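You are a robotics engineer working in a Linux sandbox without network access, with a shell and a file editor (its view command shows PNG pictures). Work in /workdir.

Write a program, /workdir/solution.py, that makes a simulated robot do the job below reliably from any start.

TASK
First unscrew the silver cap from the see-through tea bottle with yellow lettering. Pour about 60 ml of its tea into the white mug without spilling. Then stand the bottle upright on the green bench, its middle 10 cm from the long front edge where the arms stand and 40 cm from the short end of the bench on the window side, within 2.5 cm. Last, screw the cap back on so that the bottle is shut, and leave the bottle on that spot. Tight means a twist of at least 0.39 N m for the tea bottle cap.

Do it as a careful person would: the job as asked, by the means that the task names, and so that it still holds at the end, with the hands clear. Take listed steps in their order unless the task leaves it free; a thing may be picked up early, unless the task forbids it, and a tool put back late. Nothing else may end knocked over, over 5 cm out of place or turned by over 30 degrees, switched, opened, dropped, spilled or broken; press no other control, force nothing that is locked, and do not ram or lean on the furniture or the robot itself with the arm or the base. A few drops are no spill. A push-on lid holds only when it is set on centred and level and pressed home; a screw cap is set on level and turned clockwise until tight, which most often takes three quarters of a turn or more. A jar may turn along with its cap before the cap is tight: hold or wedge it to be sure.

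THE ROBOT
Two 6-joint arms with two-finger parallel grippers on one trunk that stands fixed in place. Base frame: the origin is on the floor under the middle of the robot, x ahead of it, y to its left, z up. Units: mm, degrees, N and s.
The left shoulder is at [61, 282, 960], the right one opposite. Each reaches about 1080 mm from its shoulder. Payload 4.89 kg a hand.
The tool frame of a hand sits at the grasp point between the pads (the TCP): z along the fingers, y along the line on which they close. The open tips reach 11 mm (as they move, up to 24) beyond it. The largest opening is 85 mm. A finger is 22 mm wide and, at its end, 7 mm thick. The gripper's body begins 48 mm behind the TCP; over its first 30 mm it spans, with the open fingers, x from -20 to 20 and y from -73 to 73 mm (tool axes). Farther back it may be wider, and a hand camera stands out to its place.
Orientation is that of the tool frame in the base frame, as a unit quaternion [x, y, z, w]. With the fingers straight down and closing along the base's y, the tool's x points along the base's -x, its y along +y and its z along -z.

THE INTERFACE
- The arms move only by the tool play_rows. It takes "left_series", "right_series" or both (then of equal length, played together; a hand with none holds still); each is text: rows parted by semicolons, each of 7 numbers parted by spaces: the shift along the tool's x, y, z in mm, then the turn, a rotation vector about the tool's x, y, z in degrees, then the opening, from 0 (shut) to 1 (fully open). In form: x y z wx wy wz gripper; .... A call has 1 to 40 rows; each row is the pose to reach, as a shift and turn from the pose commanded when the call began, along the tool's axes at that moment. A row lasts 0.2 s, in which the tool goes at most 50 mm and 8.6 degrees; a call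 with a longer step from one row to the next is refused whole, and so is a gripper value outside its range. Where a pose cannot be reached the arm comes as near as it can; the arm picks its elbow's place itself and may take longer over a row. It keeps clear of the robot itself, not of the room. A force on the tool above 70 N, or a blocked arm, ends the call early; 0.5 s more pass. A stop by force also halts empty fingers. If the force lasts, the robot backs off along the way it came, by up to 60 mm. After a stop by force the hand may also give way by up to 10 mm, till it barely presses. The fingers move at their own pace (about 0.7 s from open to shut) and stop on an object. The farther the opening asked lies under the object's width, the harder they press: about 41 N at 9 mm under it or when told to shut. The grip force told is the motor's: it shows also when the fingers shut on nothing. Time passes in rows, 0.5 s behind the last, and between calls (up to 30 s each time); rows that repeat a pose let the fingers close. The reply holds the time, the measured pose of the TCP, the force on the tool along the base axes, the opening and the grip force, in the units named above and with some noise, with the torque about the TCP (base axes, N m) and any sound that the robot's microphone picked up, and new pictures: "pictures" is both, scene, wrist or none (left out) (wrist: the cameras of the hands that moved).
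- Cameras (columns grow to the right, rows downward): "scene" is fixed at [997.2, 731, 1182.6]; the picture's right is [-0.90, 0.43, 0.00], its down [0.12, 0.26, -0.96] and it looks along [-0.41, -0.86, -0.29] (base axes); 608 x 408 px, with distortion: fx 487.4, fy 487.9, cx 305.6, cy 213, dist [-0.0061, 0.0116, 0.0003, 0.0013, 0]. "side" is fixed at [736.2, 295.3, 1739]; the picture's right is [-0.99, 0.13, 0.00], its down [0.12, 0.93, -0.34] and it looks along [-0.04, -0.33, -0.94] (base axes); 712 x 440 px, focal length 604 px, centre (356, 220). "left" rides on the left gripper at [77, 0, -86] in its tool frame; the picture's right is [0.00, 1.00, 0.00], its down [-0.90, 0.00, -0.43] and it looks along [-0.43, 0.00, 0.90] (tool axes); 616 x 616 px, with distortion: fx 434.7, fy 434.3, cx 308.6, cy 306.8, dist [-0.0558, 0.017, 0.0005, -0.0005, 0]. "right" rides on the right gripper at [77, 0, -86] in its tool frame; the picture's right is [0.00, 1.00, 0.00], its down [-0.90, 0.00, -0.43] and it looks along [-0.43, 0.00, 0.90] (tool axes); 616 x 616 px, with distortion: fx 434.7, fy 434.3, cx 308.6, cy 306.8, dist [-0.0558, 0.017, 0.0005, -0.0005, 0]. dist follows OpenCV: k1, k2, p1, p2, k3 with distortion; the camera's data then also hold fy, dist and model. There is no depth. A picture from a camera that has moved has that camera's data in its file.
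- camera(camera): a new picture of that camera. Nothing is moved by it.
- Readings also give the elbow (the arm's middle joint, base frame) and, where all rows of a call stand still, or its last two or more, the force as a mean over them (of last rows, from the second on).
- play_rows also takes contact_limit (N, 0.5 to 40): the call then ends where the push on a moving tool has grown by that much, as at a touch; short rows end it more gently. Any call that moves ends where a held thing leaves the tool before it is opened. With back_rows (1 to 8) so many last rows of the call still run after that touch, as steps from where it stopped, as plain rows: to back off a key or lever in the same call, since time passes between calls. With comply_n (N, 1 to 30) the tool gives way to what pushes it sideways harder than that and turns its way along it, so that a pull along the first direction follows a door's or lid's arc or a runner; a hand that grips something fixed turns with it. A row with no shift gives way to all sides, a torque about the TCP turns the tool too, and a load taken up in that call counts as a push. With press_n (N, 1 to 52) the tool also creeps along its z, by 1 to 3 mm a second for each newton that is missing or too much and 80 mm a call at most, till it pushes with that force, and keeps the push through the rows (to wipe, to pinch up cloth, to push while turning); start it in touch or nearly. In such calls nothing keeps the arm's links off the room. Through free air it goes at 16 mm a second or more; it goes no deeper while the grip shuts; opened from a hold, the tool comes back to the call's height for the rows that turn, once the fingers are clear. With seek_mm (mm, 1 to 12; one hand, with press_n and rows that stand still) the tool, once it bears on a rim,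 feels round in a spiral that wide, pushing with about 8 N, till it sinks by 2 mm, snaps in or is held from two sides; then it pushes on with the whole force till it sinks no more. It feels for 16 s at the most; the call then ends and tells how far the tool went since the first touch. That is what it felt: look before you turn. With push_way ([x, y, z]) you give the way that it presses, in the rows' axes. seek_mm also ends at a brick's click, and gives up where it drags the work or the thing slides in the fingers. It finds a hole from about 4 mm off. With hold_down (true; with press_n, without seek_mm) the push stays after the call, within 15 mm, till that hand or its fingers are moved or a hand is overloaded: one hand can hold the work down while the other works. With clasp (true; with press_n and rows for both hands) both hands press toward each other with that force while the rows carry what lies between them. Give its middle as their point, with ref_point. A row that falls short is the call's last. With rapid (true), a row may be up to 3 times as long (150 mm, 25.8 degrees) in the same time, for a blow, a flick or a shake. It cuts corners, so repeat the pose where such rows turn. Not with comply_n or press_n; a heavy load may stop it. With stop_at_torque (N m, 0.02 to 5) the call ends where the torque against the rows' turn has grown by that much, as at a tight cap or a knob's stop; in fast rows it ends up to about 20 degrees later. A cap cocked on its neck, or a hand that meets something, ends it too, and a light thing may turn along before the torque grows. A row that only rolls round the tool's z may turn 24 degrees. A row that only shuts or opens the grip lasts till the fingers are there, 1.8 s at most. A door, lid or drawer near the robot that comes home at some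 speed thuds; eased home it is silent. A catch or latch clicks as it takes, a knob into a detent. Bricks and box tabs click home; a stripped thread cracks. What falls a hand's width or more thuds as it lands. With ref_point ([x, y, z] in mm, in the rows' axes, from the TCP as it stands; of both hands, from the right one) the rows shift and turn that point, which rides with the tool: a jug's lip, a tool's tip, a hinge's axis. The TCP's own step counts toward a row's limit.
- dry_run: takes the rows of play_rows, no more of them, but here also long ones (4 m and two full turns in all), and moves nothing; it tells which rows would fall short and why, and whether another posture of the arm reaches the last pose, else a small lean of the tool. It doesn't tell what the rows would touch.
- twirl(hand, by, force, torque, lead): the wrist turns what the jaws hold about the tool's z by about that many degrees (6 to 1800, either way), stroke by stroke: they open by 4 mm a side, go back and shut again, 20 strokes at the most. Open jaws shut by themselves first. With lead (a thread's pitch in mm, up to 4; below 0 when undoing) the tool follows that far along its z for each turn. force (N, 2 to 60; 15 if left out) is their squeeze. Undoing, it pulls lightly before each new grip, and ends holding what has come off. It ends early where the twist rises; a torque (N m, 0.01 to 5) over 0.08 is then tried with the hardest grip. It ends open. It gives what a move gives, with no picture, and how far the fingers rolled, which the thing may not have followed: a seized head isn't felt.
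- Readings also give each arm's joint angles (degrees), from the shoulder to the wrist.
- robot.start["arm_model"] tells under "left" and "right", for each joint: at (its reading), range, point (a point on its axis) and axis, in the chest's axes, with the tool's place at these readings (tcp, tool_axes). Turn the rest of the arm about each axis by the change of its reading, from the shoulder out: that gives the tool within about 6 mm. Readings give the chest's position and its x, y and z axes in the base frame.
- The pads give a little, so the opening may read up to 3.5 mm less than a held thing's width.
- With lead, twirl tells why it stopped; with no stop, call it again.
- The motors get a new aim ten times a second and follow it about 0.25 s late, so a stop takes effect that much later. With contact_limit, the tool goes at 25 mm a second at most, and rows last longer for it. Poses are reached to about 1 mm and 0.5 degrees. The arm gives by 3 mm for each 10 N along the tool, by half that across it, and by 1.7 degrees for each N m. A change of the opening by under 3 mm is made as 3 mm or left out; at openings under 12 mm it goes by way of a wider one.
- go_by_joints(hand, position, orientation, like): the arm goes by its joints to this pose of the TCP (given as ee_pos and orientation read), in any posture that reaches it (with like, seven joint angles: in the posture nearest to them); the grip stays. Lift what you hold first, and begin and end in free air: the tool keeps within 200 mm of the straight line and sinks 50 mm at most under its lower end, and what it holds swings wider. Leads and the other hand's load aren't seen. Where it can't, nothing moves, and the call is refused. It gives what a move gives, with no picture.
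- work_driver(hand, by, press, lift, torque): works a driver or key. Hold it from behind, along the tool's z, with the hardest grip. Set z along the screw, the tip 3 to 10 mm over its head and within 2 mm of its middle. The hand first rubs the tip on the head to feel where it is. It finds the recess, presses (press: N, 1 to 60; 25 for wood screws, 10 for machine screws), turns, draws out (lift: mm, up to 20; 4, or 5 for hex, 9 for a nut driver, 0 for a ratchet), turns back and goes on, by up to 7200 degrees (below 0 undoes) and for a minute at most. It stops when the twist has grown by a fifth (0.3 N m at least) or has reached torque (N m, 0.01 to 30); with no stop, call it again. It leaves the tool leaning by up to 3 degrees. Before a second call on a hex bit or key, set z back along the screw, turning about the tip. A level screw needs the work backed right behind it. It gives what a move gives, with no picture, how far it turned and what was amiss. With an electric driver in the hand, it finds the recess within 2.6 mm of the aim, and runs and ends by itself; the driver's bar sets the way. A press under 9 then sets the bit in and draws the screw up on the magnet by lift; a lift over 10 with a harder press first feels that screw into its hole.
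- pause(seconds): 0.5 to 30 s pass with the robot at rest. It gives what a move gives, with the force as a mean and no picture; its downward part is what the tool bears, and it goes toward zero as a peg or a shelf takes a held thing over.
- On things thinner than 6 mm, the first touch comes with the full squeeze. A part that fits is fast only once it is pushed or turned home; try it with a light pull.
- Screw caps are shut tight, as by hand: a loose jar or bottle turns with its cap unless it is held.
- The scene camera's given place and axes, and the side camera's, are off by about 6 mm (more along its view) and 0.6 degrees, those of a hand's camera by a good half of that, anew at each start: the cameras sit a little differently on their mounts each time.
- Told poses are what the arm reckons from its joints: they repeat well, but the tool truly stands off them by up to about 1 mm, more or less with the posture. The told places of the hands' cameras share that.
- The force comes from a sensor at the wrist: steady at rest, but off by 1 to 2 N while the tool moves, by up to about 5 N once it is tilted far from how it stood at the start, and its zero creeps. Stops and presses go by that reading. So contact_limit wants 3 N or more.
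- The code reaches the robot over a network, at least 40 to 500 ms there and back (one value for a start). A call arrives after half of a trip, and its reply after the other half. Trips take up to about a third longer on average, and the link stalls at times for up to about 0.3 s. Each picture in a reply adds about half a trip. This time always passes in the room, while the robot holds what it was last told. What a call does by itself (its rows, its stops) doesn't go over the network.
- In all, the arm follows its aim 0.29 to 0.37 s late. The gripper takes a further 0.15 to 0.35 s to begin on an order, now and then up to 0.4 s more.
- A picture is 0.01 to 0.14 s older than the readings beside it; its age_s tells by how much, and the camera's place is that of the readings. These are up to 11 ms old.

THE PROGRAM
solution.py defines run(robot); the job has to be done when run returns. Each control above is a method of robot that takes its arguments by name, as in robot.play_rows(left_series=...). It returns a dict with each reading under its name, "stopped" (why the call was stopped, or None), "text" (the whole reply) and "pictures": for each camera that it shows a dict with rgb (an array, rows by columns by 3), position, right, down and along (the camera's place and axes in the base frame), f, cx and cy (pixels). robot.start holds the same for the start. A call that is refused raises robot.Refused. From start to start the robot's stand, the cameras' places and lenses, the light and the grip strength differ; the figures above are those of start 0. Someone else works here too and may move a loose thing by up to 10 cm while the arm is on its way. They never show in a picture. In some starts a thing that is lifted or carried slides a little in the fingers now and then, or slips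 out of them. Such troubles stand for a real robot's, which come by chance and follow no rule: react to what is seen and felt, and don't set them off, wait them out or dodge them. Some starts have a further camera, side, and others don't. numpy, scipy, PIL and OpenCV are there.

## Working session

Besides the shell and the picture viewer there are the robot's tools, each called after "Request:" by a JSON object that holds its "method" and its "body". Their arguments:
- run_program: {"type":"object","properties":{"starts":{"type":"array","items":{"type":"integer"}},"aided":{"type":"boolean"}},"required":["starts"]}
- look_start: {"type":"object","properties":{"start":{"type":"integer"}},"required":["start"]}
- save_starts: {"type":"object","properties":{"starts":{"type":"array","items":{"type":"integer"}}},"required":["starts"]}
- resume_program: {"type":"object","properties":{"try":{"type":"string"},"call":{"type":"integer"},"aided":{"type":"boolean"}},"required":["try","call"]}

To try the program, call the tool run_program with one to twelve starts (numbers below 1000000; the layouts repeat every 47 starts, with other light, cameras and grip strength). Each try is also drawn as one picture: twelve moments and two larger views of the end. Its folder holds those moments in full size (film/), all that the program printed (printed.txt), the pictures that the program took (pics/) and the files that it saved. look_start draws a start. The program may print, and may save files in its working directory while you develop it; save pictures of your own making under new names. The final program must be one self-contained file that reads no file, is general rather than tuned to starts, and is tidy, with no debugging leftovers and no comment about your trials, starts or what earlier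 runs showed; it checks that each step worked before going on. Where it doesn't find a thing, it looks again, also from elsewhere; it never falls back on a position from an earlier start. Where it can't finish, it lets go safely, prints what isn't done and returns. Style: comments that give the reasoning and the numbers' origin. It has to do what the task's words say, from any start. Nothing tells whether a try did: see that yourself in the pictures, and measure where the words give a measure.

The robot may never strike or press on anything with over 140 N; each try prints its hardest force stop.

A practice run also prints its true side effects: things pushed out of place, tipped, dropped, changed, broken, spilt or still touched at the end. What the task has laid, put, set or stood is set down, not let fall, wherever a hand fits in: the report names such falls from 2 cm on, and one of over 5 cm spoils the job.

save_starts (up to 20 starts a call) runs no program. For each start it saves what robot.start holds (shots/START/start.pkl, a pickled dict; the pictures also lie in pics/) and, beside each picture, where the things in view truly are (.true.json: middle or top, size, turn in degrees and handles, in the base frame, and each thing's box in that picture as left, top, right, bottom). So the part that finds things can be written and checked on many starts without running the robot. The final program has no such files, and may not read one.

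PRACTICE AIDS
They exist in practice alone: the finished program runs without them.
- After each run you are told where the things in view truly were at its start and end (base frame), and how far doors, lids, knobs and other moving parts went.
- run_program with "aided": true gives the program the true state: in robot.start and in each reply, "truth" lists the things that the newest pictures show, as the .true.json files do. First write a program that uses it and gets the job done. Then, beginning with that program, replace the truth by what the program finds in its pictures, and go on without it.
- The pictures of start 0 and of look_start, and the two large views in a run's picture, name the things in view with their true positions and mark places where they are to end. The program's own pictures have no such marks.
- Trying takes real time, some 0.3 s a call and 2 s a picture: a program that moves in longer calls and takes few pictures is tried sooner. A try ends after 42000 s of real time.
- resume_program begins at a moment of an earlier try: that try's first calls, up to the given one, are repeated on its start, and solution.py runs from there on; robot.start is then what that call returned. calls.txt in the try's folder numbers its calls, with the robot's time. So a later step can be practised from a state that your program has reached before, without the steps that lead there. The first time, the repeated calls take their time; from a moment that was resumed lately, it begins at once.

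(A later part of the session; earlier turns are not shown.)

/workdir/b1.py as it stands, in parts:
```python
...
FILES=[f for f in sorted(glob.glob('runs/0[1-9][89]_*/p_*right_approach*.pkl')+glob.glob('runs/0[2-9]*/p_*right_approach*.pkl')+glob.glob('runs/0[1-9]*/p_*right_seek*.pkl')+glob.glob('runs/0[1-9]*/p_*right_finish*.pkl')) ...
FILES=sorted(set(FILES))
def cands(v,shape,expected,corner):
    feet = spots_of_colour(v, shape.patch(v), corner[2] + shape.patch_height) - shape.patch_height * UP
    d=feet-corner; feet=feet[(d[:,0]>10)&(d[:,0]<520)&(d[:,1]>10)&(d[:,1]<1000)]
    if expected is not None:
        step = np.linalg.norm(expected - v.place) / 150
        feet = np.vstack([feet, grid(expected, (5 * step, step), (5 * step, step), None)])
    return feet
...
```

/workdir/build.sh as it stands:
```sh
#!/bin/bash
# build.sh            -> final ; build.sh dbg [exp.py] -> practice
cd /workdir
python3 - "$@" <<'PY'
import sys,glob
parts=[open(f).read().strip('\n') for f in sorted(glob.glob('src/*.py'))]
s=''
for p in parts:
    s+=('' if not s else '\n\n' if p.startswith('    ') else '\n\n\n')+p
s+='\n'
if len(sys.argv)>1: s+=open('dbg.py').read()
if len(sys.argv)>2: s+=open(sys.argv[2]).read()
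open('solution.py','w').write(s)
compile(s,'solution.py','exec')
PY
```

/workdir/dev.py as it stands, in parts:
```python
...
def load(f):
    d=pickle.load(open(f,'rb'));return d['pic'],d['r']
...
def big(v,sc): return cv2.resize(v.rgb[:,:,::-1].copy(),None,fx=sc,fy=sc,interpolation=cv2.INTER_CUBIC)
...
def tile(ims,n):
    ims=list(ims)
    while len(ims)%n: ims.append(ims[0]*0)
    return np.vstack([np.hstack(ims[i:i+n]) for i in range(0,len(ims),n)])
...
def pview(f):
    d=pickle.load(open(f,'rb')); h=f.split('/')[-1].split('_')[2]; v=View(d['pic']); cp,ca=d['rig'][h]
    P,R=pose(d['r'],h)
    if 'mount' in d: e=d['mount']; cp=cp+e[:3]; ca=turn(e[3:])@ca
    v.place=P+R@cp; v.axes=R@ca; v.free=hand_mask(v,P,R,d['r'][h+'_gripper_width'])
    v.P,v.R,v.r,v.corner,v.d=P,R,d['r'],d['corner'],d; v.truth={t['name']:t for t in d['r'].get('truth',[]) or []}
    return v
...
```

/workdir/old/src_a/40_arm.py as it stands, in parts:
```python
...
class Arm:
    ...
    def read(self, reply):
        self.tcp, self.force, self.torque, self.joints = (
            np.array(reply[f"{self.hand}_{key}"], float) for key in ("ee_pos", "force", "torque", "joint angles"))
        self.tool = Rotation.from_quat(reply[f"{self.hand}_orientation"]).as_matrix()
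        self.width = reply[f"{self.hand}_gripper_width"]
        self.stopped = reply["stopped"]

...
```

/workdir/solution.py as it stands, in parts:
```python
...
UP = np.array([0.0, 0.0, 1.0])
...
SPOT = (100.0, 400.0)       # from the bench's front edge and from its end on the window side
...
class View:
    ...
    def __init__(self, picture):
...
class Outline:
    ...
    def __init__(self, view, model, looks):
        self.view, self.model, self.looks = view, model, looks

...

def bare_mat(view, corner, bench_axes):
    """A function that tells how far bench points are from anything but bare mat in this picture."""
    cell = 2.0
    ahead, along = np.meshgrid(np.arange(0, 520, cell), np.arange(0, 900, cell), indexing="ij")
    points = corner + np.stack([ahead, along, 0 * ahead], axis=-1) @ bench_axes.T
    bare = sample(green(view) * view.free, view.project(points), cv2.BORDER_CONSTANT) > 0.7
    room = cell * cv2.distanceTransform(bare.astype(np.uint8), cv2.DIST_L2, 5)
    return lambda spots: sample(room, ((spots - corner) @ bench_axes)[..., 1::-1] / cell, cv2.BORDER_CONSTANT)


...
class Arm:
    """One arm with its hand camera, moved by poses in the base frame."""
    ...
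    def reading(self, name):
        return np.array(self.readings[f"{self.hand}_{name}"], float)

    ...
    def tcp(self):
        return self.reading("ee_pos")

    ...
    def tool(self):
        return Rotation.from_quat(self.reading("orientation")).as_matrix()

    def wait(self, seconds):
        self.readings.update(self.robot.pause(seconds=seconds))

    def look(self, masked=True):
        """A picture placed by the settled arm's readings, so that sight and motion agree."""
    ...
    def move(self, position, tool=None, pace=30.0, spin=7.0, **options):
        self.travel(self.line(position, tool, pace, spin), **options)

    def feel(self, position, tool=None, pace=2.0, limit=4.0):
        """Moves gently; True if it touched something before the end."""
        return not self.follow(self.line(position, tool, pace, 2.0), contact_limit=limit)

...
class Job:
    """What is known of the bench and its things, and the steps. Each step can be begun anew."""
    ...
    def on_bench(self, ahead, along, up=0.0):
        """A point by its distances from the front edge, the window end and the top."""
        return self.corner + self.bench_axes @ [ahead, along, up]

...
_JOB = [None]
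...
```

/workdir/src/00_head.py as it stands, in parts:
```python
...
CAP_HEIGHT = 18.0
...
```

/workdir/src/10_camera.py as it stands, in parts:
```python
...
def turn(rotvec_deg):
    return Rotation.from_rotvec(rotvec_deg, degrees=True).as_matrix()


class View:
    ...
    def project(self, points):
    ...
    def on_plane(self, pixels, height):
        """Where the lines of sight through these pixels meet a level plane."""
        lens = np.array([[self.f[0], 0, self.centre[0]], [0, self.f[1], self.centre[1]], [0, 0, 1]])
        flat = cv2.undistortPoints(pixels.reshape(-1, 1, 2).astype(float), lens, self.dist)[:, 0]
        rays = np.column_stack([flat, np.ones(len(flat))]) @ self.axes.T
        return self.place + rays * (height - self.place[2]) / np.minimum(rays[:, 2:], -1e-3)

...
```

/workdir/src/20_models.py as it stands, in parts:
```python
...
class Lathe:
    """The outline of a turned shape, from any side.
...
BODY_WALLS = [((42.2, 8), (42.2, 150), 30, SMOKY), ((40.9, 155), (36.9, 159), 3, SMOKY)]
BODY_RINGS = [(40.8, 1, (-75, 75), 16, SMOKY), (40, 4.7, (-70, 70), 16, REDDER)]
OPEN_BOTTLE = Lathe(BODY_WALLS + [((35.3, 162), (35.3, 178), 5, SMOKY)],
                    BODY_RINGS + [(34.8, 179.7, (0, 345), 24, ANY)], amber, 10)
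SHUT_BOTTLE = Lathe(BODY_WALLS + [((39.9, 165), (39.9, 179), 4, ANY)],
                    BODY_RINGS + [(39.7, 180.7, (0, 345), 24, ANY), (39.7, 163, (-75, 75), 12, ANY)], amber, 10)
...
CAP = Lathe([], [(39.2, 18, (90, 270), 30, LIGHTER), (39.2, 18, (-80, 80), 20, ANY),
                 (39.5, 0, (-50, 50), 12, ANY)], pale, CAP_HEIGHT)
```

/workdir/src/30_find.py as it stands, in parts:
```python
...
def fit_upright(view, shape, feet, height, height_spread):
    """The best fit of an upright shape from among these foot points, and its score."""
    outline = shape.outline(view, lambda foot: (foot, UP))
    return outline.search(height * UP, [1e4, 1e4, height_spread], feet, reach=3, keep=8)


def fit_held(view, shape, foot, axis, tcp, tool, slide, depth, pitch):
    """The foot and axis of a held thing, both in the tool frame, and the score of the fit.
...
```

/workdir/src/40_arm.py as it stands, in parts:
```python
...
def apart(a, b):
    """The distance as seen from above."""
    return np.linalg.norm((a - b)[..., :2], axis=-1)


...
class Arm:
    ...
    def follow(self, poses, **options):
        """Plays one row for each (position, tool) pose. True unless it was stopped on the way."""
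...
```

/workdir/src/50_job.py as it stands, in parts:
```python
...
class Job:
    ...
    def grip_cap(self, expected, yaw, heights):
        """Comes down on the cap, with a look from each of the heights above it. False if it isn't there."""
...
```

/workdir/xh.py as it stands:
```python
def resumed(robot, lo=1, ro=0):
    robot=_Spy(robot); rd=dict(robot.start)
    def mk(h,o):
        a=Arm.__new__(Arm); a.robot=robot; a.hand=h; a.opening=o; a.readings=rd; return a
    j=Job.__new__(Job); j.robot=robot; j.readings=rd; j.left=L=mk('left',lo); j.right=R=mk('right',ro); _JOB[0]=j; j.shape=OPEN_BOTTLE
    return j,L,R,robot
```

View /workdir/v/a.png

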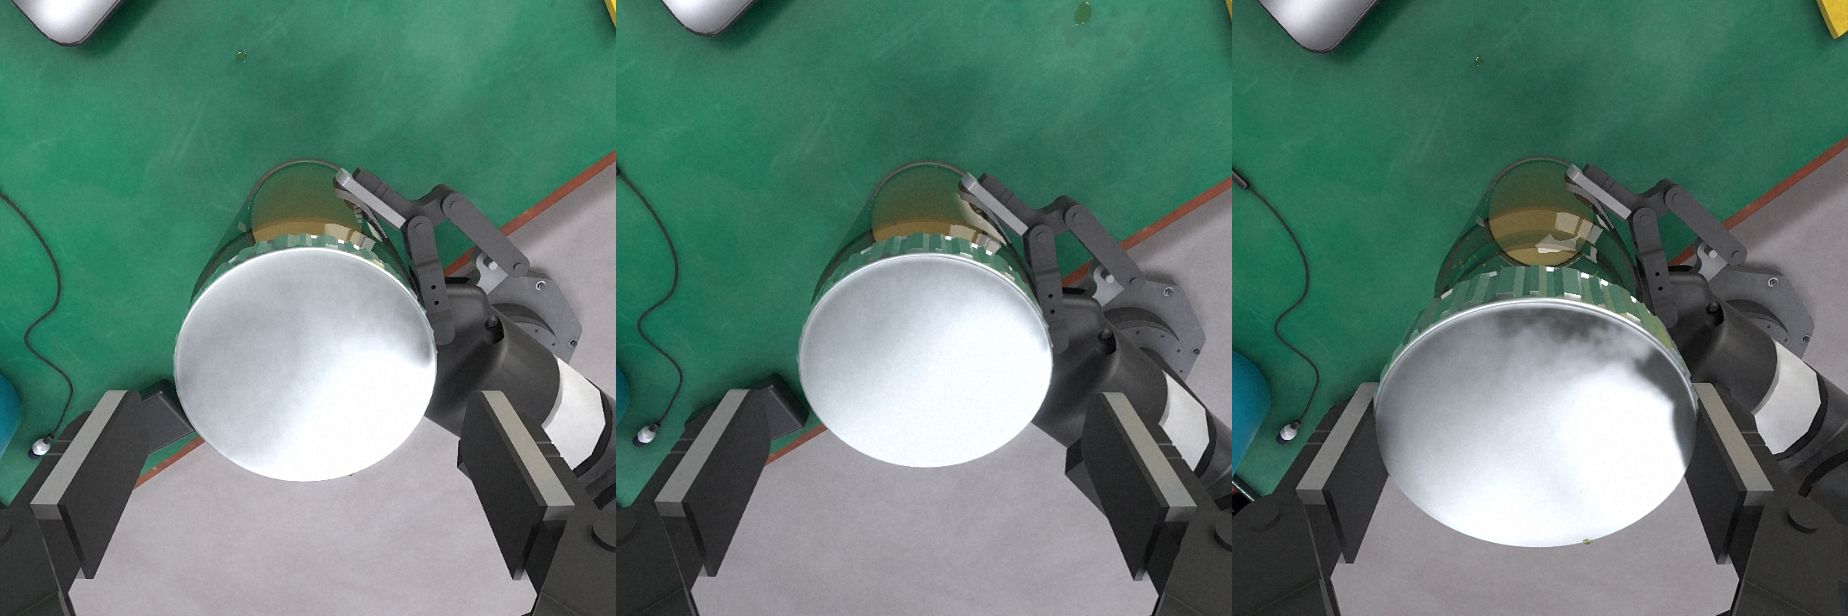

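```bash
cd /workdir && cat > mkx.py <<'EOF'
# mkx.py PKL exp.py : builds solution.py = src + dbg + resumed(state of PKL) + exp
import sys,pickle,subprocess,numpy as np
d=pickle.load(open(sys.argv[1],'rb'))
def lit(x):
    if isinstance(x,np.ndarray): return 'np.array(%r)'%x.tolist()
    if isinstance(x,tuple): return '('+','.join(lit(a) for a in x)+')'
    return repr(None if x is None else bool(x) if isinstance(x,(bool,np.bool_)) else float(x))
s='''
def resumed(robot, lo=1, ro=0):
    j=Job.__new__(Job); _JOB[0]=j
    st=dict(robot.start); f=Arm.__init__
    def ini(a,robot,hand,readings): a.robot,a.hand,a.readings=robot,hand,readings
    Arm.__init__=ini; Job.__init__(j,robot); Arm.__init__=f
    j.left.opening=lo; j.right.opening=ro
'''
for h in('left','right'): s+=f'    j.{h}.camera_place,j.{h}.camera_axes={lit(tuple(d["rig"][h]))}\n'
for k,v in {**d['state'],'corner':d['corner'],'bench_axes':d['bench_axes']}.items(): s+=f'    j.{k}={lit(v)}\n'
s+=f'    j.shape={d["shape"]}; j.goal=j.on_bench(*SPOT)\n    return j,j.left,j.right,j.robot\n'
open('_x.py','w').write(s+open(sys.argv[2]).read())
subprocess.run(['./build.sh','dbg','_x.py'],check=True)
EOF
cat > x5.py <<'EOF'
def run(robot):
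    j,L,R,robot=resumed(robot,0,0)
    L.look(); tool=L.tool; c=R.tcp*[1,1,0]+[-1.6,0.6,0]
    print(robot.truth['tea bottle'],robot.truth['tea bottle cap'],c)
    for dx,dy in ((0,0),(.7,0),(-.7,0),(0,.7),(0,-.7),(1.5,0),(-1.5,0),(0,1.5),(0,-1.5),(3,0),(-3,0),(0,3),(0,-3)):
        p=c+dx*tool[:,0]*[1,1,0]+dy*tool[:,1]*[1,1,0]
        L.move(L.tcp*[1,1,0]+962*UP,pace=4)
        L.move(p+962*UP,tool,pace=4); L.wait(1); F0,T0=L.reading('force'),L.reading('torque')
        t=L.feel(p+940*UP,tool,pace=0.7,limit=3); L.wait(1); F,T=(L.reading('force')-F0)@tool,(L.reading('torque')-T0)@tool*1000
        print('OFF',dx,dy,'at',((L.tcp-c)@tool)[:2],'z %.1f'%L.tcp[2],'F',F,'T',T,'contact',np.array([-T[1],T[0]])/F[2],'tilt',robot.truth['tea bottle cap']['tilt'],robot.truth['tea bottle cap']['centre'])
EOF
python3 mkx.py runs/022_start11/p_30_left_seat_cap.pkl x5.py; sed -n 130,136p runs/022_start11/calls.txt
```

```text
130 233.4 s play_rows
131 238.6 s play_rows
132 242.5 s play_rows
133 243.6 s pause
134 243.7 s camera
135 245.5 s play_rows
136 248.3 s play_rows
```

Request:
{"method": "resume_program", "body": {"try": "022_start11", "call": 135, "aided": true}}

```text
start 11: the program ran to its end; ended at 364 s after 67 calls; force stops 0; side effects: bottle is still touched; bottle cap is still touched; picture: runs/023_start11/film.png
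truly, at the start (base frame, mm): tea bottle middle [740.0, -20.0, 850.0], turned -90.0 degrees; mug middle [890.0, -168.0, 807.0], turned -90.0 degrees; right bench end top [780.0, 40.0, 760.0], turned -90.0 degrees; tea bottle cap middle [740.0, -20.0, 933.0], turned -90.0 degrees; power bank middle [705.0, 270.0, 771.0], turned -98.0 degrees
truly, at the end (base frame, mm): tea bottle middle [749.0, 50.0, 850.0], turned -88.0 degrees; mug middle [890.0, -168.0, 807.0], turned -90.0 degrees; right bench end top [780.0, 40.0, 760.0], turned -90.0 degrees; tea bottle cap middle [750.0, 53.0, 949.0], turned -111.0 degrees; parts scale tare button middle [934.0, -45.0, 779.0], slid to -0.0 (shut 0.0, open 2.0); earphone jack middle [916.0, 200.0, 763.0], turned -90.0 degrees; earphone cord middle [811.0, 262.0, 761.0]; power bank middle [705.0, 270.0, 771.0], turned -98.0 degrees; parts scale middle [1020.0, 10.0, 769.0], turned -90.0 degrees; microfibre cloth middle [779.0, -228.0, 763.0], its own corners [[720.0, -165.0, 765.0], [719.0, -281.0, 765.0], [834.0, -290.0, 763.0], [836.0, -173.0, 763.0]], 100% lying open; earphone middle [743.0, 362.0, 767.0], turned -85.0 degrees; used blue glove middle [817.0, 370.0, 813.0]; teal scrap pail middle [814.0, 374.0, 813.0], turned -90.0 degrees; parts scoop middle [1010.0, -250.0, 776.0], turned 0.0 degrees
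truly, parts that move: parts scale tare button slides from 0 (shut) to 2 (open) mm: -0 at the start, -0 to -0 on the way, -0 at the end; third left parts cabinet drawer slides from 0 (shut) to 125 (open) mm: 0 at the start, 0 to 0 on the way, 0 at the end; bottom left parts cabinet drawer slides from 0 (shut) to 125 (open) mm: 0 at the start, 0 to 0 on the way, 0 at the end; top right parts cabinet drawer slides from 0 (shut) to 125 (open) mm: 0 at the start, 0 to 0 on the way, 0 at the end; second right parts cabinet drawer slides from 0 (shut) to 125 (open) mm: 0 at the start, 0 to 0 on the way, 0 at the end; top third parts cabinet drawer slides from 0 (shut) to 125 (open) mm: 0 at the start, 0 to 0 on the way, 0 at the end; second third parts cabinet drawer slides from 0 (shut) to 125 (open) mm: 0 at the start, 0 to 0 on the way, 0 at the end; third right parts cabinet drawer slides from 0 (shut) to 125 (open) mm: 0 at the start, 0 to 0 on the way, 0 at the end

OFF 0 -0.7 at [3.1 0.4] z 944.3 F [-0.6  0.1 -1.3] T [-39.5 109.7   0. ] contact [84.3 30.3] tilt 0 [749.0, 50.0, 937.0]
   stop 303.6 call 31 stopped in row 12 (left hand): the force on the tool changed by as much as was asked; the commanded pose now lies on the row's lin [748.6, 49.7, 956.7]
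OFF 1.5 0 at [3.5 1.2] z 956.8 F [ 0.2  0.2 -1.1] T [ 40.2 -45.7 -20. ] contact [-41.6 -36.6] tilt 0 [749.0, 49.0, 949.0]
   stop 312.0 call 36 stopped in row 13 (left hand): the force on the tool changed by as much as was asked; the commanded pose now lies on the row's lin [747.0, 51.6, 956.6]
OFF -1.5 0 at [1.1 0.8] z 956.6 F [-0.1 -0.3  0.5] T [-52.8  30.2   9.9] contact [ -60.5 -105.8] tilt 0 [747.0, 51.0, 949.0]
   stop 320.2 call 41 stopped in row 12 (left hand): the force on the tool changed by as much as was asked; the commanded pose now lies on the row's lin [747.3, 48.7, 956.7]
OFF 0 1.5 at [3.2 2.7] z 956.7 F [ 0.6 -0.1 -0.6] T [-26.  -95.    9.8] contact [-158.7   43.5] tilt 0 [748.0, 48.0, 949.0]
   stop 328.7 call 46 stopped in row 13 (left hand): the force on the tool changed by as much as was asked; the commanded pose now lies on the row's lin [749.0, 51.5, 956.8]
OFF 0 -1.5 at [ 2.6 -0.5] z 956.8 F [ 0.2 -0.4 -0.5] T [-155.5   62.6  -20.3] contact [125.1 310.9] tilt 0 [750.0, 51.0, 949.0]
   stop 336.8 call 51 stopped in row 12 (left hand): the force on the tool changed by as much as was asked; the commanded pose now lies on the row's lin [749.9, 48.3, 956.8]
OFF 3 0 at [5.4 1.5] z 956.8 F [ 0.3  0.2 -0.7] T [ 32.4 -39.4 -10. ] contact [-56.3 -46.4] tilt 0 [751.0, 48.0, 949.0]
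   stop 345.3 call 56 stopped in row 12 (left hand): the force on the tool changed by as much as was asked; the commanded pose now lies on the row's lin [745.6, 52.9, 956.7]
OFF -3 0 at [-0.8  0.6] z 956.8 F [ 0.1  0.  -0.7] T [-47.2 -26.1   9.8] contact [-37.3  67.4] tilt 0 [746.0, 53.0, 949.0]
   stop 353.8 call 61 stopped in row 12 (left hand): the force on the tool changed by as much as was asked; the commanded pose now lies on the row's lin [745.9, 47.4, 956.7]
OFF 0 3 at [2.9 4.7] z 956.7 F [-0.3  0.1 -0.6] T [  4.9  21.8 -10. ] contact [36.3 -8.2] tilt 0 [747.0, 47.0, 949.0]
   stop 362.3 call 66 stopped in row 12 (left hand): the force on the tool changed by as much as was asked; the commanded pose now lies on the row's lin [749.3, 53.1, 956.9]
OFF 0 -3 at [ 1.9 -1.9] z 956.9 F [-0.1 -0.9 -0.4] T [-147.   -21.9  -10.4] contact [-54.5 366.5] tilt 0 [750.0, 53.0, 949.0]
```

```bash
cd /workdir && grep -v "   stop" runs/023_start11/printed.txt | cut -c1-250; grep "   stop" runs/023_start11/printed.txt | head -3 | cut -c1-400
```

```text
{'name': 'tea bottle', 'centre': [749.0, 50.0, 850.0], 'size': [84.0, 84.0, 180.0], 'yaw': -89.0, 'tilt': 0, 'foot_top_z': [760.0, 940.0]} {'name': 'tea bottle cap', 'centre': [751.0, 49.0, 960.0], 'size': [78.0, 78.0, 18.0], 'yaw': -111.0, 'tilt': 0
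OFF 0 0 at [2.9 0.9] z 956.4 F [-0.3 -0.1 -0.7] T [-27.5  61.2   0. ] contact [87.3 39.2] tilt 0 [749.0, 50.0, 949.0]
OFF 0.7 0 at [3.  0.7] z 944.4 F [ 0.9 -0.2  0.6] T [ 33.8 -53.4 -20. ] contact [88.8 56.2] tilt 0 [749.0, 50.0, 937.0]
OFF -0.7 0 at [2.1 1.2] z 956.5 F [-0.1  0.5 -1.2] T [48.6 12.  -9.9] contact [ 10.  -40.5] tilt 0 [748.0, 50.0, 949.0]
OFF 0 0.7 at [2.7 1.9] z 956.7 F [ 0.5 -0.3 -1. ] T [ -7.  -71.8 -10.1] contact [-71.8   7. ] tilt 0 [748.0, 49.0, 949.0]
OFF 0 -0.7 at [3.1 0.4] z 944.3 F [-0.6  0.1 -1.3] T [-39.5 109.7   0. ] contact [84.3 30.3] tilt 0 [749.0, 50.0, 937.0]
OFF 1.5 0 at [3.5 1.2] z 956.8 F [ 0.2  0.2 -1.1] T [ 40.2 -45.7 -20. ] contact [-41.6 -36.6] tilt 0 [749.0, 49.0, 949.0]
OFF -1.5 0 at [1.1 0.8] z 956.6 F [-0.1 -0.3  0.5] T [-52.8  30.2   9.9] contact [ -60.5 -105.8] tilt 0 [747.0, 51.0, 949.0]
OFF 0 1.5 at [3.2 2.7] z 956.7 F [ 0.6 -0.1 -0.6] T [-26.  -95.    9.8] contact [-158.7   43.5] tilt 0 [748.0, 48.0, 949.0]
OFF 0 -1.5 at [ 2.6 -0.5] z 956.8 F [ 0.2 -0.4 -0.5] T [-155.5   62.6  -20.3] contact [125.1 310.9] tilt 0 [750.0, 51.0, 949.0]
OFF 3 0 at [5.4 1.5] z 956.8 F [ 0.3  0.2 -0.7] T [ 32.4 -39.4 -10. ] contact [-56.3 -46.4] tilt 0 [751.0, 48.0, 949.0]
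OFF -3 0 at [-0.8  0.6] z 956.8 F [ 0.1  0.  -0.7] T [-47.2 -26.1   9.8] contact [-37.3  67.4] tilt 0 [746.0, 53.0, 949.0]
OFF 0 3 at [2.9 4.7] z 956.7 F [-0.3  0.1 -0.6] T [  4.9  21.8 -10. ] contact [36.3 -8.2] tilt 0 [747.0, 47.0, 949.0]
OFF 0 -3 at [ 1.9 -1.9] z 956.9 F [-0.1 -0.9 -0.4] T [-147.   -21.9  -10.4] contact [-54.5 366.5] tilt 0 [750.0, 53.0, 949.0]
   stop 253.7 call 6 stopped in row 13 (left hand): the force on the tool changed by as much as was asked; the commanded pose now lies on the row's lin [748.2, 50.2, 956.4]
   stop 265.7 call 11 stopped in row 31 (left hand): the force on the tool changed by as much as was asked; the commanded pose now lies on the row's lin [748.5, 50.4, 944.4]
   stop 274.5 call 16 stopped in row 12 (left hand): the force on the tool changed by as much as was asked; the commanded pose now lies on the row's lin [747.5, 50.7, 956.5]
```

```bash
cd /workdir && cat > x6.py <<'EOF'
def run(robot):
    j,L,R,robot=resumed(robot,0,0)
    base=L.tool; c=np.array([748.8,50.7,0]); T=lambda:(robot.truth['tea bottle cap']['tilt'],robot.truth['tea bottle cap']['centre'])
    for press,dx,dy in ((4,1.2,0),(4,-1.2,0),(4,0,1.5),(4,2.5,1),(4,-2.5,-1),(6,1.2,0),(6,-1.2,0),(10,1.2,0),(10,-1.2,0),(10,0,1.5)):
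        L.move(L.tcp*[1,1,0]+975*UP,pace=4)
        foot, axis, score = fit_held(L.look(), CAP, CAP_HEIGHT * UP, -UP, L.tcp, L.tool, (8, 2), (8, 2), (18, 3))
        tool=base@turn([0, np.degrees(np.arcsin(axis[0])), 0])
        if press==4 and dx==1.2: f0=tool@foot
        p=c+dx*base[:,0]*[1,1,0]+dy*base[:,1]*[1,1,0]+f0-tool@foot
        L.move(p+965*UP,tool,pace=4,spin=3)
        L.feel(p+940*UP,tool,pace=1.5,limit=3); z=L.tcp[2]; t=robot.last['time_s']
        L.follow([(L.tcp,L.tool)]*2,press_n=press,seek_mm=5,push_way=(-axis).tolist())
        print('OFF',press,dx,dy,'z %.1f -> %.1f'%(z,L.tcp[2]),'%.1fs'%(robot.last['time_s']-t),'end',(L.tcp*[1,1,0]-c)@base,'F',L.reading('force'),T()); print('   ',robot.last['text'][:400].replace('\n',' ') if dy==1 else '')
EOF
python3 mkx.py runs/022_start11/p_30_left_seat_cap.pkl x6.py
```

```text
(no output)
```

Request:
{"method": "resume_program", "body": {"try": "022_start11", "call": 135, "aided": true}}

```text
start 11: the program ran to its end; ended at 421 s after 60 calls; force stops 0; side effects: bottle is still touched; bottle cap is still touched; picture: runs/024_start11/film.png
truly, at the start (base frame, mm): tea bottle middle [740.0, -20.0, 850.0], turned -90.0 degrees; mug middle [890.0, -168.0, 807.0], turned -90.0 degrees; right bench end top [780.0, 40.0, 760.0], turned -90.0 degrees; tea bottle cap middle [740.0, -20.0, 933.0], turned -90.0 degrees; power bank middle [705.0, 270.0, 771.0], turned -98.0 degrees
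truly, at the end (base frame, mm): tea bottle middle [750.0, 50.0, 850.0], turned -87.0 degrees; mug middle [890.0, -168.0, 807.0], turned -90.0 degrees; right bench end top [780.0, 40.0, 760.0], turned -90.0 degrees; tea bottle cap middle [751.0, 50.0, 937.0], turned -113.0 degrees; parts scale tare button middle [934.0, -45.0, 779.0], slid to -0.0 (shut 0.0, open 2.0); earphone jack middle [916.0, 200.0, 763.0], turned -90.0 degrees; earphone cord middle [811.0, 262.0, 761.0]; power bank middle [705.0, 270.0, 771.0], turned -98.0 degrees; parts scale middle [1020.0, 10.0, 769.0], turned -90.0 degrees; microfibre cloth middle [779.0, -228.0, 763.0], its own corners [[720.0, -165.0, 765.0], [719.0, -281.0, 765.0], [834.0, -290.0, 763.0], [836.0, -173.0, 763.0]], 100% lying open; earphone middle [743.0, 362.0, 767.0], turned -85.0 degrees; used blue glove middle [817.0, 370.0, 813.0]; teal scrap pail middle [814.0, 374.0, 813.0], turned -90.0 degrees; parts scoop middle [1010.0, -250.0, 776.0], turned 0.0 degrees
truly, parts that move: parts scale tare button slides from 0 (shut) to 2 (open) mm: -0 at the start, -0 to -0 on the way, -0 at the end
1 1.3] (0, [750.0, 50.0, 937.0])
    
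   p_06_left_run 323.5 held CAP mid [-0.6  0.   8.6] axis [  1.5   0.1 -88.5] q 0.99 (array([0.7, 0.5, 8. ]), 0)
   stop 329.0 call 35 stopped in row 17 (left hand): the force on the tool changed by as much as was asked; the commanded pose now lies on the row's lin [749.6, 50.0, 944.1]
OFF 6 1.2 0 z 944.1 -> 943.9 17.3s end [ 1.4 -0.4  0. ] F [ 0.7 -0.4  6.3] (0, [751.0, 50.0, 937.0])
    
   p_07_left_run 349.7 held CAP mid [-0.7  0.1  8.5] axis [  2.2   0.1 -87.8] q 0.99 (array([0.7, 0.2, 7.7]), 0)
   stop 353.6 call 41 stopped in row 8 (left hand): the force on the tool changed by as much as was asked; the commanded pose now lies on the row's line [747.7, 52.2, 956.8]
   stop 362.8 call 42 stopped in row 2 (left hand): it sank and bears again, or is held from two sides; the commanded pose is now the measured one [749.7, 50.4, 944.0]
OFF 6 -1.2 0 z 956.8 -> 944.0 9.2s end [ 0.9 -0.3  0. ] F [0.4 0.3 1.2] (0, [750.0, 50.0, 937.0])
    
   p_08_left_run 366.2 held CAP mid [-0.7  0.2  8.5] axis [  2.4   0.1 -87.6] q 1.00 (array([0.1, 0.1, 7.1]), 0)
   stop 371.7 call 47 stopped in row 17 (left hand): the force on the tool changed by as much as was asked; the commanded pose now lies on the row's lin [749.7, 50.5, 944.0]
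OFF 10 1.2 0 z 944.0 -> 944.2 17.3s end [1.1 0.7 0. ] F [2.  3.6 8.3] (0, [750.0, 49.0, 937.0])
    
   p_09_left_run 392.4 held CAP mid [-0.8  0.   8.3] axis [  3.1  -0.1 -86.9] q 0.99 (array([0.4, 0.3, 7.2]), 1)
   stop 396.1 call 53 stopped in row 9 (left hand): the force on the tool changed by as much as was asked; the commanded pose now lies on the row's line [747.1, 51.7, 956.6]
   stop 404.6 call 54 stopped in row 2 (left hand): it sank and bears again, or is held from two sides; the commanded pose is now the measured one [749.9, 50.8, 943.7]
OFF 10 -1.2 0 z 956.6 -> 943.7 8.5s end [ 0.8 -0.8  0. ] F [-0.3 -0.6  2. ] (0, [751.0, 50.0, 937.0])
    
   p_10_left_run 408.1 held CAP mid [-0.6  0.   7.9] axis [  2.7  -0.1 -87.3] q 0.99 (array([0.8, 0.1, 6.5]), 0)
   stop 412.0 call 59 stopped in row 9 (left hand): the force on the tool changed by as much as was asked; the commanded pose now lies on the row's line [747.4, 50.2, 956.5]
   stop 420.9 call 60 stopped in row 2 (left hand): it sank and bears again, or is held from two sides; the commanded pose is now the measured one [749.8, 50.7, 943.6]
OFF 10 0 1.5 z 956.5 -> 943.6 8.9s end [ 0.8 -0.6  0. ] F [-1.2  0.3  5.2] (0, [751.0, 50.0, 937.0])
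```

```bash
cd /workdir && grep -E "OFF|held|^    [a-z]" runs/024_start11/printed.txt | cut -c1-420
```

```text
   p_01_left_run 247.8 held CAP mid [-0.8 -0.   8.7] axis [ -0.1  -0.  -89.9] q 0.99 (array([0.4, 0.3, 7.7]), 0)
   stop 257.1 call 6 stopped in row 2 (left hand): it sank and bears again, or is held from two sides; the commanded pose is now the measured one [748.9, 50.4, 944.4]
OFF 4 1.2 0 z 956.7 -> 944.4 5.4s end [0.3 0.2 0. ] F [-0.1 -0.2  1.2] (0, [749.0, 50.0, 937.0])
   p_02_left_run 260.6 held CAP mid [-0.8  0.1  8.8] axis [  0.2   0.2 -89.7] q 0.99 (array([0.4, 0.2, 7.4]), 0)
   stop 270.4 call 12 stopped in row 2 (left hand): it sank and bears again, or is held from two sides; the commanded pose is now the measured one [749.8, 50.3, 944.2]
OFF 4 -1.2 0 z 956.5 -> 944.2 5.7s end [ 1.  -0.3  0. ] F [-0.8  0.7  0.2] (0, [750.0, 50.0, 937.0])
   p_03_left_run 273.9 held CAP mid [-0.9  0.1  8.9] axis [  0.6   0.2 -89.4] q 0.98 (array([ 0.2, -0.4,  8.2]), 0)
   stop 283.2 call 18 stopped in row 2 (left hand): it sank and bears again, or is held from two sides; the commanded pose is now the measured one [750.1, 50.3, 944.3]
OFF 4 0 1.5 z 956.8 -> 944.3 5.4s end [ 1.3 -0.5  0. ] F [-0.3  0.5  1.6] (0, [751.0, 50.0, 937.0])
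   p_04_left_run 286.6 held CAP mid [-0.8  0.1  8.9] axis [  0.9   0.1 -89.1] q 0.98 (array([ 0.6, -0.5,  7.7]), 0)
   stop 295.5 call 24 stopped in row 2 (left hand): it sank and bears again, or is held from two sides; the commanded pose is now the measured one [749.5, 50.2, 944.2]
OFF 4 2.5 1 z 956.9 -> 944.2 5.1s end [ 0.9 -0.1  0. ] F [0.  0.1 1.6] (0, [750.0, 50.0, 937.0])
    time_s: 295.5 left_ee_pos: [749.5, 50.2, 944.2] left_orientation: [0.942, -0.336, 0.007, 0.004] left_force: [0.0, 0.1, 1.6] left_mean force: [-0.43, 0.22, 3.05] left_torque: [0.04, 0.03, 0.04] left_gripper_width: 77.7 left_gripper_force: 37.2 left_joint angles: [18.2, 42.2, 0.0, 61.0, 104.0, 89.5, 158.9] left_elbow: [328.9, 324.0, 1274.9] right_ee_pos: [749.7, 49.5, 839.5] right_orientation: [0.70
   p_05_left_run 298.9 held CAP mid [-0.7 -0.   8.8] axis [  1.1  -0.  -88.9] q 0.99 (array([ 0.2, -0.1,  8. ]), 0)
   stop 320.0 call 30 stopped in row 2 (left hand): it sank and bears again, or is held from two sides; the commanded pose is now the measured one [749.4, 50.0, 944.3]
OFF 4 -2.5 -1 z 956.7 -> 944.3 17.1s end [0.9 0.2 0. ] F [0.3 0.1 1.3] (0, [750.0, 50.0, 937.0])
   p_06_left_run 323.5 held CAP mid [-0.6  0.   8.6] axis [  1.5   0.1 -88.5] q 0.99 (array([0.7, 0.5, 8. ]), 0)
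OFF 6 1.2 0 z 944.1 -> 943.9 17.3s end [ 1.4 -0.4  0. ] F [ 0.7 -0.4  6.3] (0, [751.0, 50.0, 937.0])
   p_07_left_run 349.7 held CAP mid [-0.7  0.1  8.5] axis [  2.2   0.1 -87.8] q 0.99 (array([0.7, 0.2, 7.7]), 0)
   stop 362.8 call 42 stopped in row 2 (left hand): it sank and bears again, or is held from two sides; the commanded pose is now the measured one [749.7, 50.4, 944.0]
OFF 6 -1.2 0 z 956.8 -> 944.0 9.2s end [ 0.9 -0.3  0. ] F [0.4 0.3 1.2] (0, [750.0, 50.0, 937.0])
   p_08_left_run 366.2 held CAP mid [-0.7  0.2  8.5] axis [  2.4   0.1 -87.6] q 1.00 (array([0.1, 0.1, 7.1]), 0)
OFF 10 1.2 0 z 944.0 -> 944.2 17.3s end [1.1 0.7 0. ] F [2.  3.6 8.3] (0, [750.0, 49.0, 937.0])
   p_09_left_run 392.4 held CAP mid [-0.8  0.   8.3] axis [  3.1  -0.1 -86.9] q 0.99 (array([0.4, 0.3, 7.2]), 1)
   stop 404.6 call 54 stopped in row 2 (left hand): it sank and bears again, or is held from two sides; the commanded pose is now the measured one [749.9, 50.8, 943.7]
OFF 10 -1.2 0 z 956.6 -> 943.7 8.5s end [ 0.8 -0.8  0. ] F [-0.3 -0.6  2. ] (0, [751.0, 50.0, 937.0])
   p_10_left_run 408.1 held CAP mid [-0.6  0.   7.9] axis [  2.7  -0.1 -87.3] q 0.99 (array([0.8, 0.1, 6.5]), 0)
   stop 420.9 call 60 stopped in row 2 (left hand): it sank and bears again, or is held from two sides; the commanded pose is now the measured one [749.8, 50.7, 943.6]
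OFF 10 0 1.5 z 956.5 -> 943.6 8.9s end [ 0.8 -0.6  0. ] F [-1.2  0.3  5.2] (0, [751.0, 50.0, 937.0])
```

```bash
cd /workdir && cat > t32.py <<'EOF'
from dev import *
for f,px in (('022_start11/p_40_left_grip_cap',(240,55)),('022_start12/p_31_left_grip_cap',(1083-616,12))):
    v=pview(f'runs/{f}.pkl'); print(v.on_plane(np.array([px],float),760), v.d['state']['mug'], v.d['state']['bottle'])
ims=[]
for s in (7,8,9,10,11,12):
    v=pview(glob.glob(f'runs/022_start{s}/p_26_*')[0]); m=v.d['state']['mug']
    v=pview(glob.glob(f'runs/022_start{s}/p_17_*')[0])
    im=big(v,2); c=(v.project(m+100*UP)*2).astype(int); ims.append(cv2.copyMakeBorder(im,300,300,300,300,0)[c[1]+50:c[1]+550,c[0]+50:c[0]+550])
cv2.imwrite('v/a.png',tile(ims,3))
EOF
python3 t32.py
```

```text
[[852.35  17.55 760.  ]] [ 889.4  -149.57  760.89] [748.9  49.9 760.2]
[[799.6  -45.71 760.  ]] [890.36 -99.39 760.64] [750.   100.3  760.33]
```

View /workdir/v/a.png

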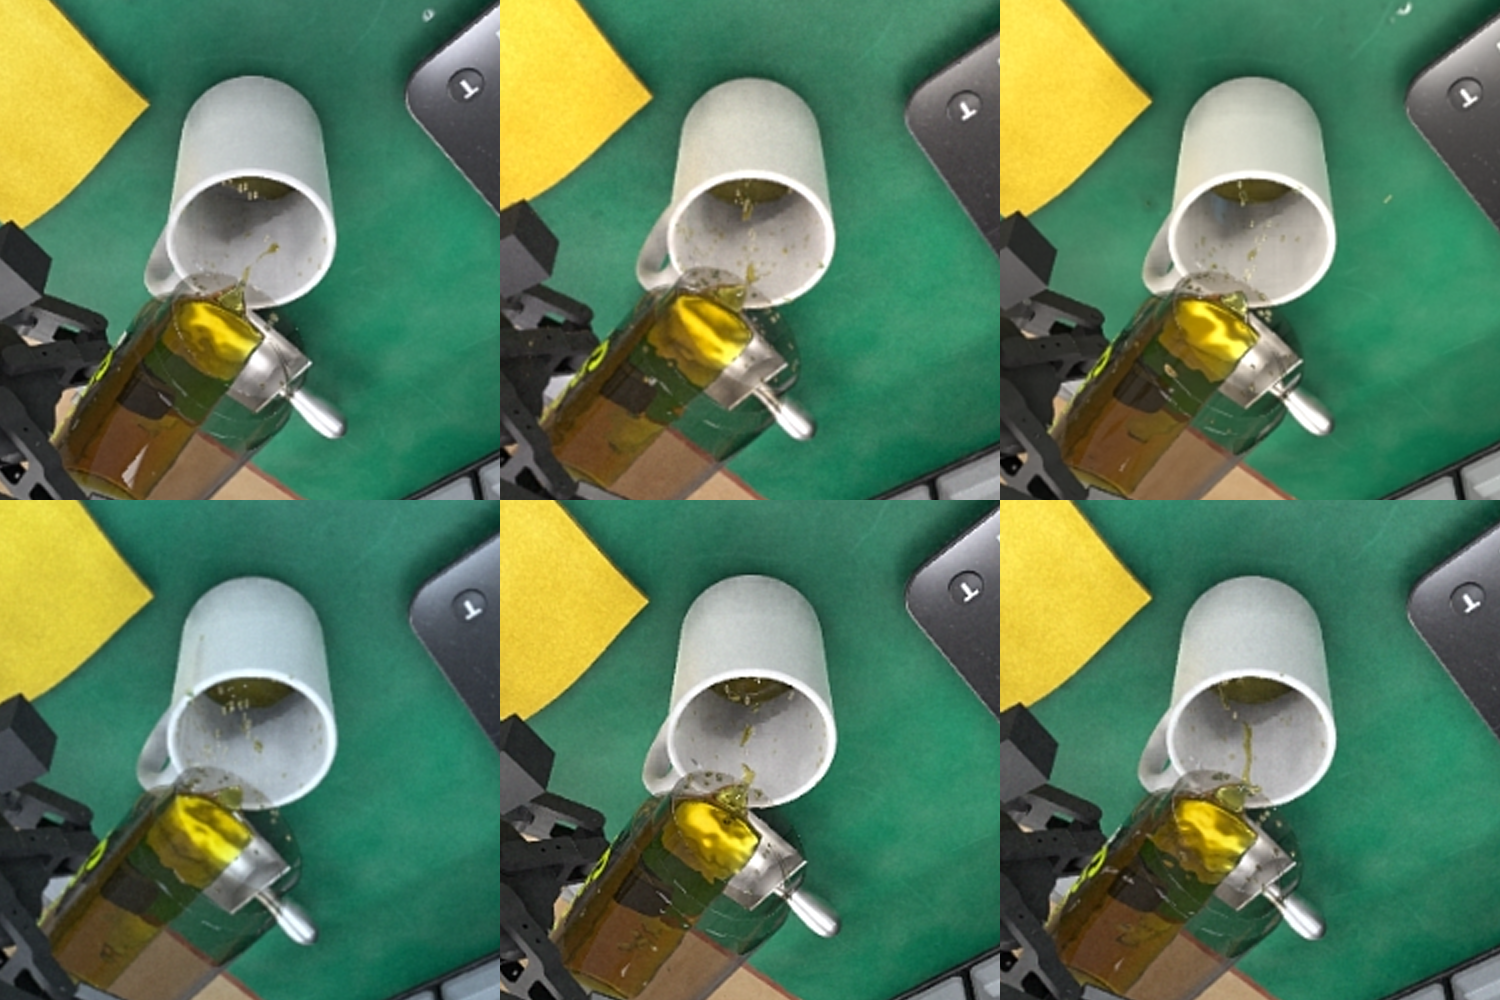

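View /workdir/runs/022_start12/film.png

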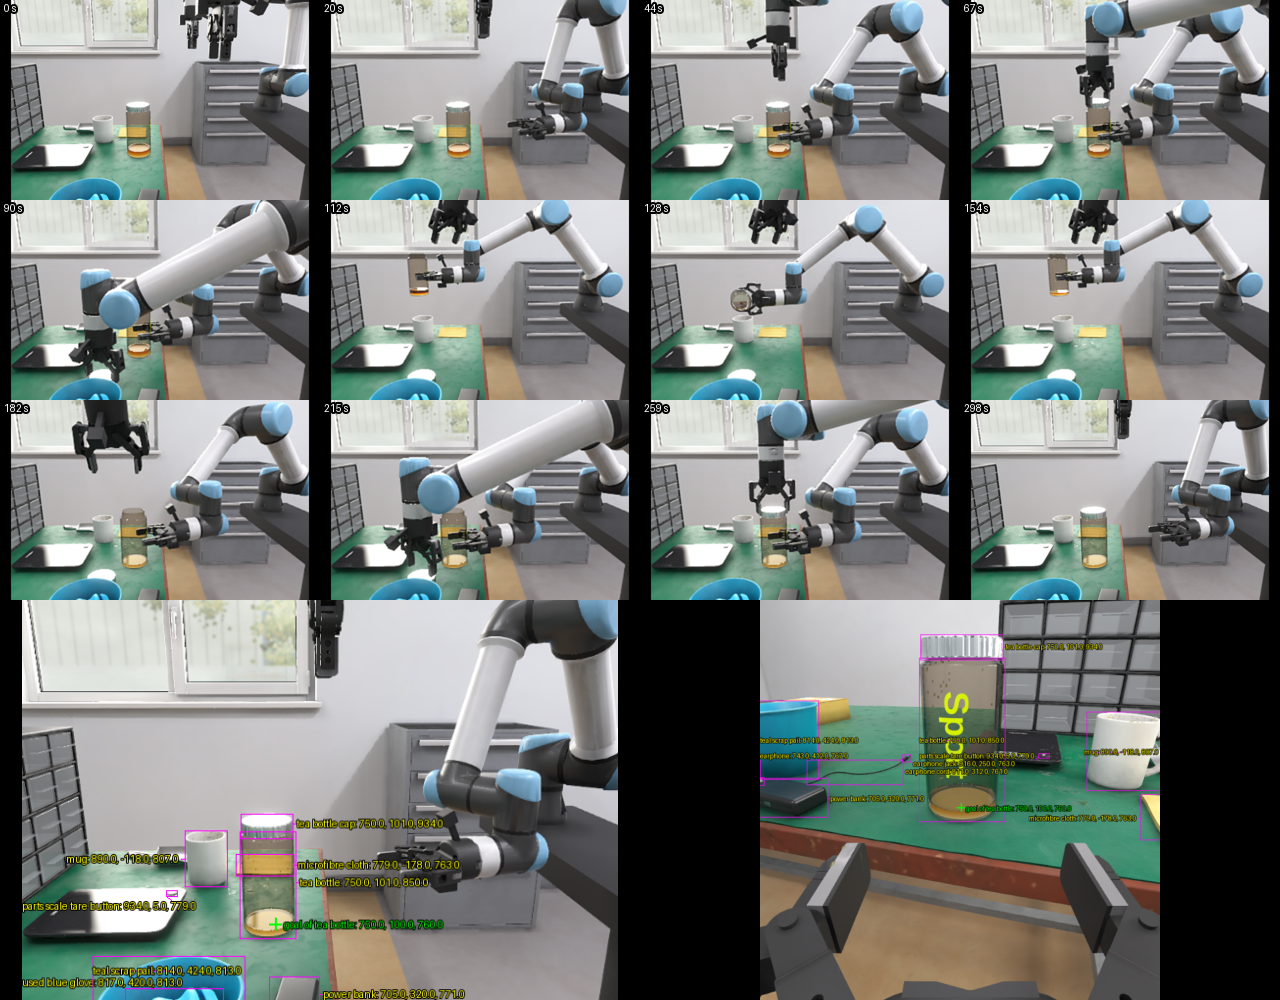

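```bash
cd /workdir && cat > t33.py <<'EOF'
from b1 import *
import b1,re
BODY=Lathe(BODY_WALLS,BODY_RINGS,amber,10)
for name,sel in (('own',lambda s:globals()[s]),('cross',lambda s:OPEN_BOTTLE if 'SHUT' in s else SHUT_BOTTLE),('body',lambda s:BODY)):
    R=[]
    for f in FILES:
        v=pview(f); t=np.array(v.truth['tea bottle']['centre'])-90*UP
        if apart(t,v.P)<45: continue
        foot,q=fit_upright(v,sel(v.d['shape']),cands(v,BODY,v.d['state']['bottle'],v.corner),v.corner[2],1.5)
        R.append([apart(t,v.P),*((foot-t)@turn(15*UP)),q,'SHUT' in v.d['shape']])
    R=np.array(R)
    for lo,hi in ((45,85),(85,190),(190,900)):
        for sh in (0,1):
            E=R[(R[:,0]>=lo)&(R[:,0]<hi)&(R[:,5]==sh)]
            print(name,lo,sh,len(E),'mean',E[:,1:5].mean(0),'sd',E[:,1:4].std(0),'max',np.abs(E[:,1:4]).max(0),'minq %.2f'%E[:,4].min())
# cap with a wrong expected height
for run in glob.glob('runs/022*'):
    f=sorted(glob.glob(run+'/p_*grip_cap.pkl'))[0]; v=pview(f); t=np.array(v.truth['tea bottle cap']['centre'])-9*UP
    out=[]
    for dz in (0,-4,-8,-16):
        foot,q=fit_upright(v,CAP,cands(v,CAP,t+dz*UP,np.r_[v.corner[:2],t[2]+dz]),t[2]+dz,3); out.append('%s %.2f'%((foot-t).round(1),q))
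    print(*out)
EOF
python3 t33.py
```

```text
own 45 0 16 mean [-0.05 -0.71  0.54  0.82] sd [0.81 1.1  1.  ] max [1.95 2.81 2.15] minq 0.72
own 45 1 10 mean [-0.39 -0.53  0.37  0.83] sd [0.39 0.94 1.26] max [1.03 2.7  2.37] minq 0.78
own 85 0 32 mean [ 0.28 -0.72  0.29  0.88] sd [0.9  1.16 0.93] max [2.11 3.53 3.67] minq 0.79
own 85 1 28 mean [-0.24 -0.67  0.39  0.85] sd [0.58 1.03 1.09] max [1.47 3.39 3.11] minq 0.80
own 190 0 16 mean [ 0.7  -0.98 -0.05  0.89] sd [2.02 1.17 1.15] max [6.66 3.48 4.25] minq 0.82
own 190 1 34 mean [ 0.88 -0.73 -0.98  0.87] sd [2.03 1.14 2.08] max [7.51 3.93 6.39] minq 0.74
cross 45 0 16 mean [-0.09 -0.69  0.51  0.7 ] sd [0.89 1.1  0.85] max [2.06 2.81 2.31] minq 0.64
cross 45 1 10 mean [-0.4  -0.52  0.1   0.78] sd [0.52 0.95 0.82] max [1.5  2.69 1.37] minq 0.73
cross 85 0 32 mean [ 1.28 -0.65 -0.7   0.76] sd [1.13 1.22 1.03] max [3.94 3.63 4.05] minq 0.71
cross 85 1 28 mean [ 0.15 -0.65  0.21  0.78] sd [1.95 1.16 1.8 ] max [6.15 3.39 4.83] minq 0.73
cross 190 0 16 mean [ 1.87 -0.84 -0.85  0.81] sd [0.97 1.32 0.45] max [3.69 3.48 1.49] minq 0.78
cross 190 1 34 mean [ 1.47 -0.67 -1.22  0.79] sd [3.32 1.32 2.16] max [11.6   3.93  6.76] minq 0.73
body 45 0 16 mean [-0.1  -0.72  0.67  0.82] sd [0.76 1.11 1.11] max [2.07 2.83 2.44] minq 0.76
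body 45 1 10 mean [-0.36 -0.51  0.01  0.86] sd [0.53 0.96 0.77] max [1.67 2.72 1.35] minq 0.83
body 85 0 32 mean [ 0.92 -0.72 -0.44  0.87] sd [1.06 1.18 0.97] max [2.75 3.59 3.53] minq 0.85
body 85 1 28 mean [ 1.27 -0.54 -0.83  0.87] sd [1.99 1.12 1.59] max [6.6  3.36 4.7 ] minq 0.84
body 190 0 16 mean [ 2.94 -0.85 -1.55  0.87] sd [1.53 1.3  0.79] max [5.54 3.47 2.85] minq 0.86
body 190 1 34 mean [ 2.9  -0.72 -2.03  0.88] sd [1.56 1.12 1.09] max [7.03 3.87 4.03] minq 0.85
[-1.3  0.2 -2. ] 1.00 [-1.3  0.2 -2. ] 1.00 [-1.3  0.2 -2.1] 0.99 [ -8.4   0.9 -10.8] 0.66
[-0.7 -0.1 -1. ] 1.00 [-0.7 -0.1 -1.1] 1.00 [-0.8 -0.1 -1.1] 1.00 [ -8.1   2.4 -11.8] 0.56
[-1.9 -1.5 -1.7] 1.00 [-1.9 -1.5 -1.8] 1.00 [-1.9 -1.4 -1.8] 1.00 [ -9.3  -2.2 -11.1] 0.57
[-0.9 -0.3 -1.1] 1.00 [-1.  -0.3 -1.2] 1.00 [-1.  -0.3 -1.2] 1.00 [ -7.9   2.5 -12.3] 0.55
[-1.2  0.1 -1.9] 0.99 [-1.2  0.1 -2. ] 0.99 [-1.2  0.1 -2.1] 0.99 [ -8.6   2.7 -12.4] 0.56
[-0.9  0.5 -1. ] 0.99 [-0.9  0.5 -1.1] 0.99 [-2.2  0.7 -2.6] 0.91 [ -8.4   3.3 -12.1] 0.55
```

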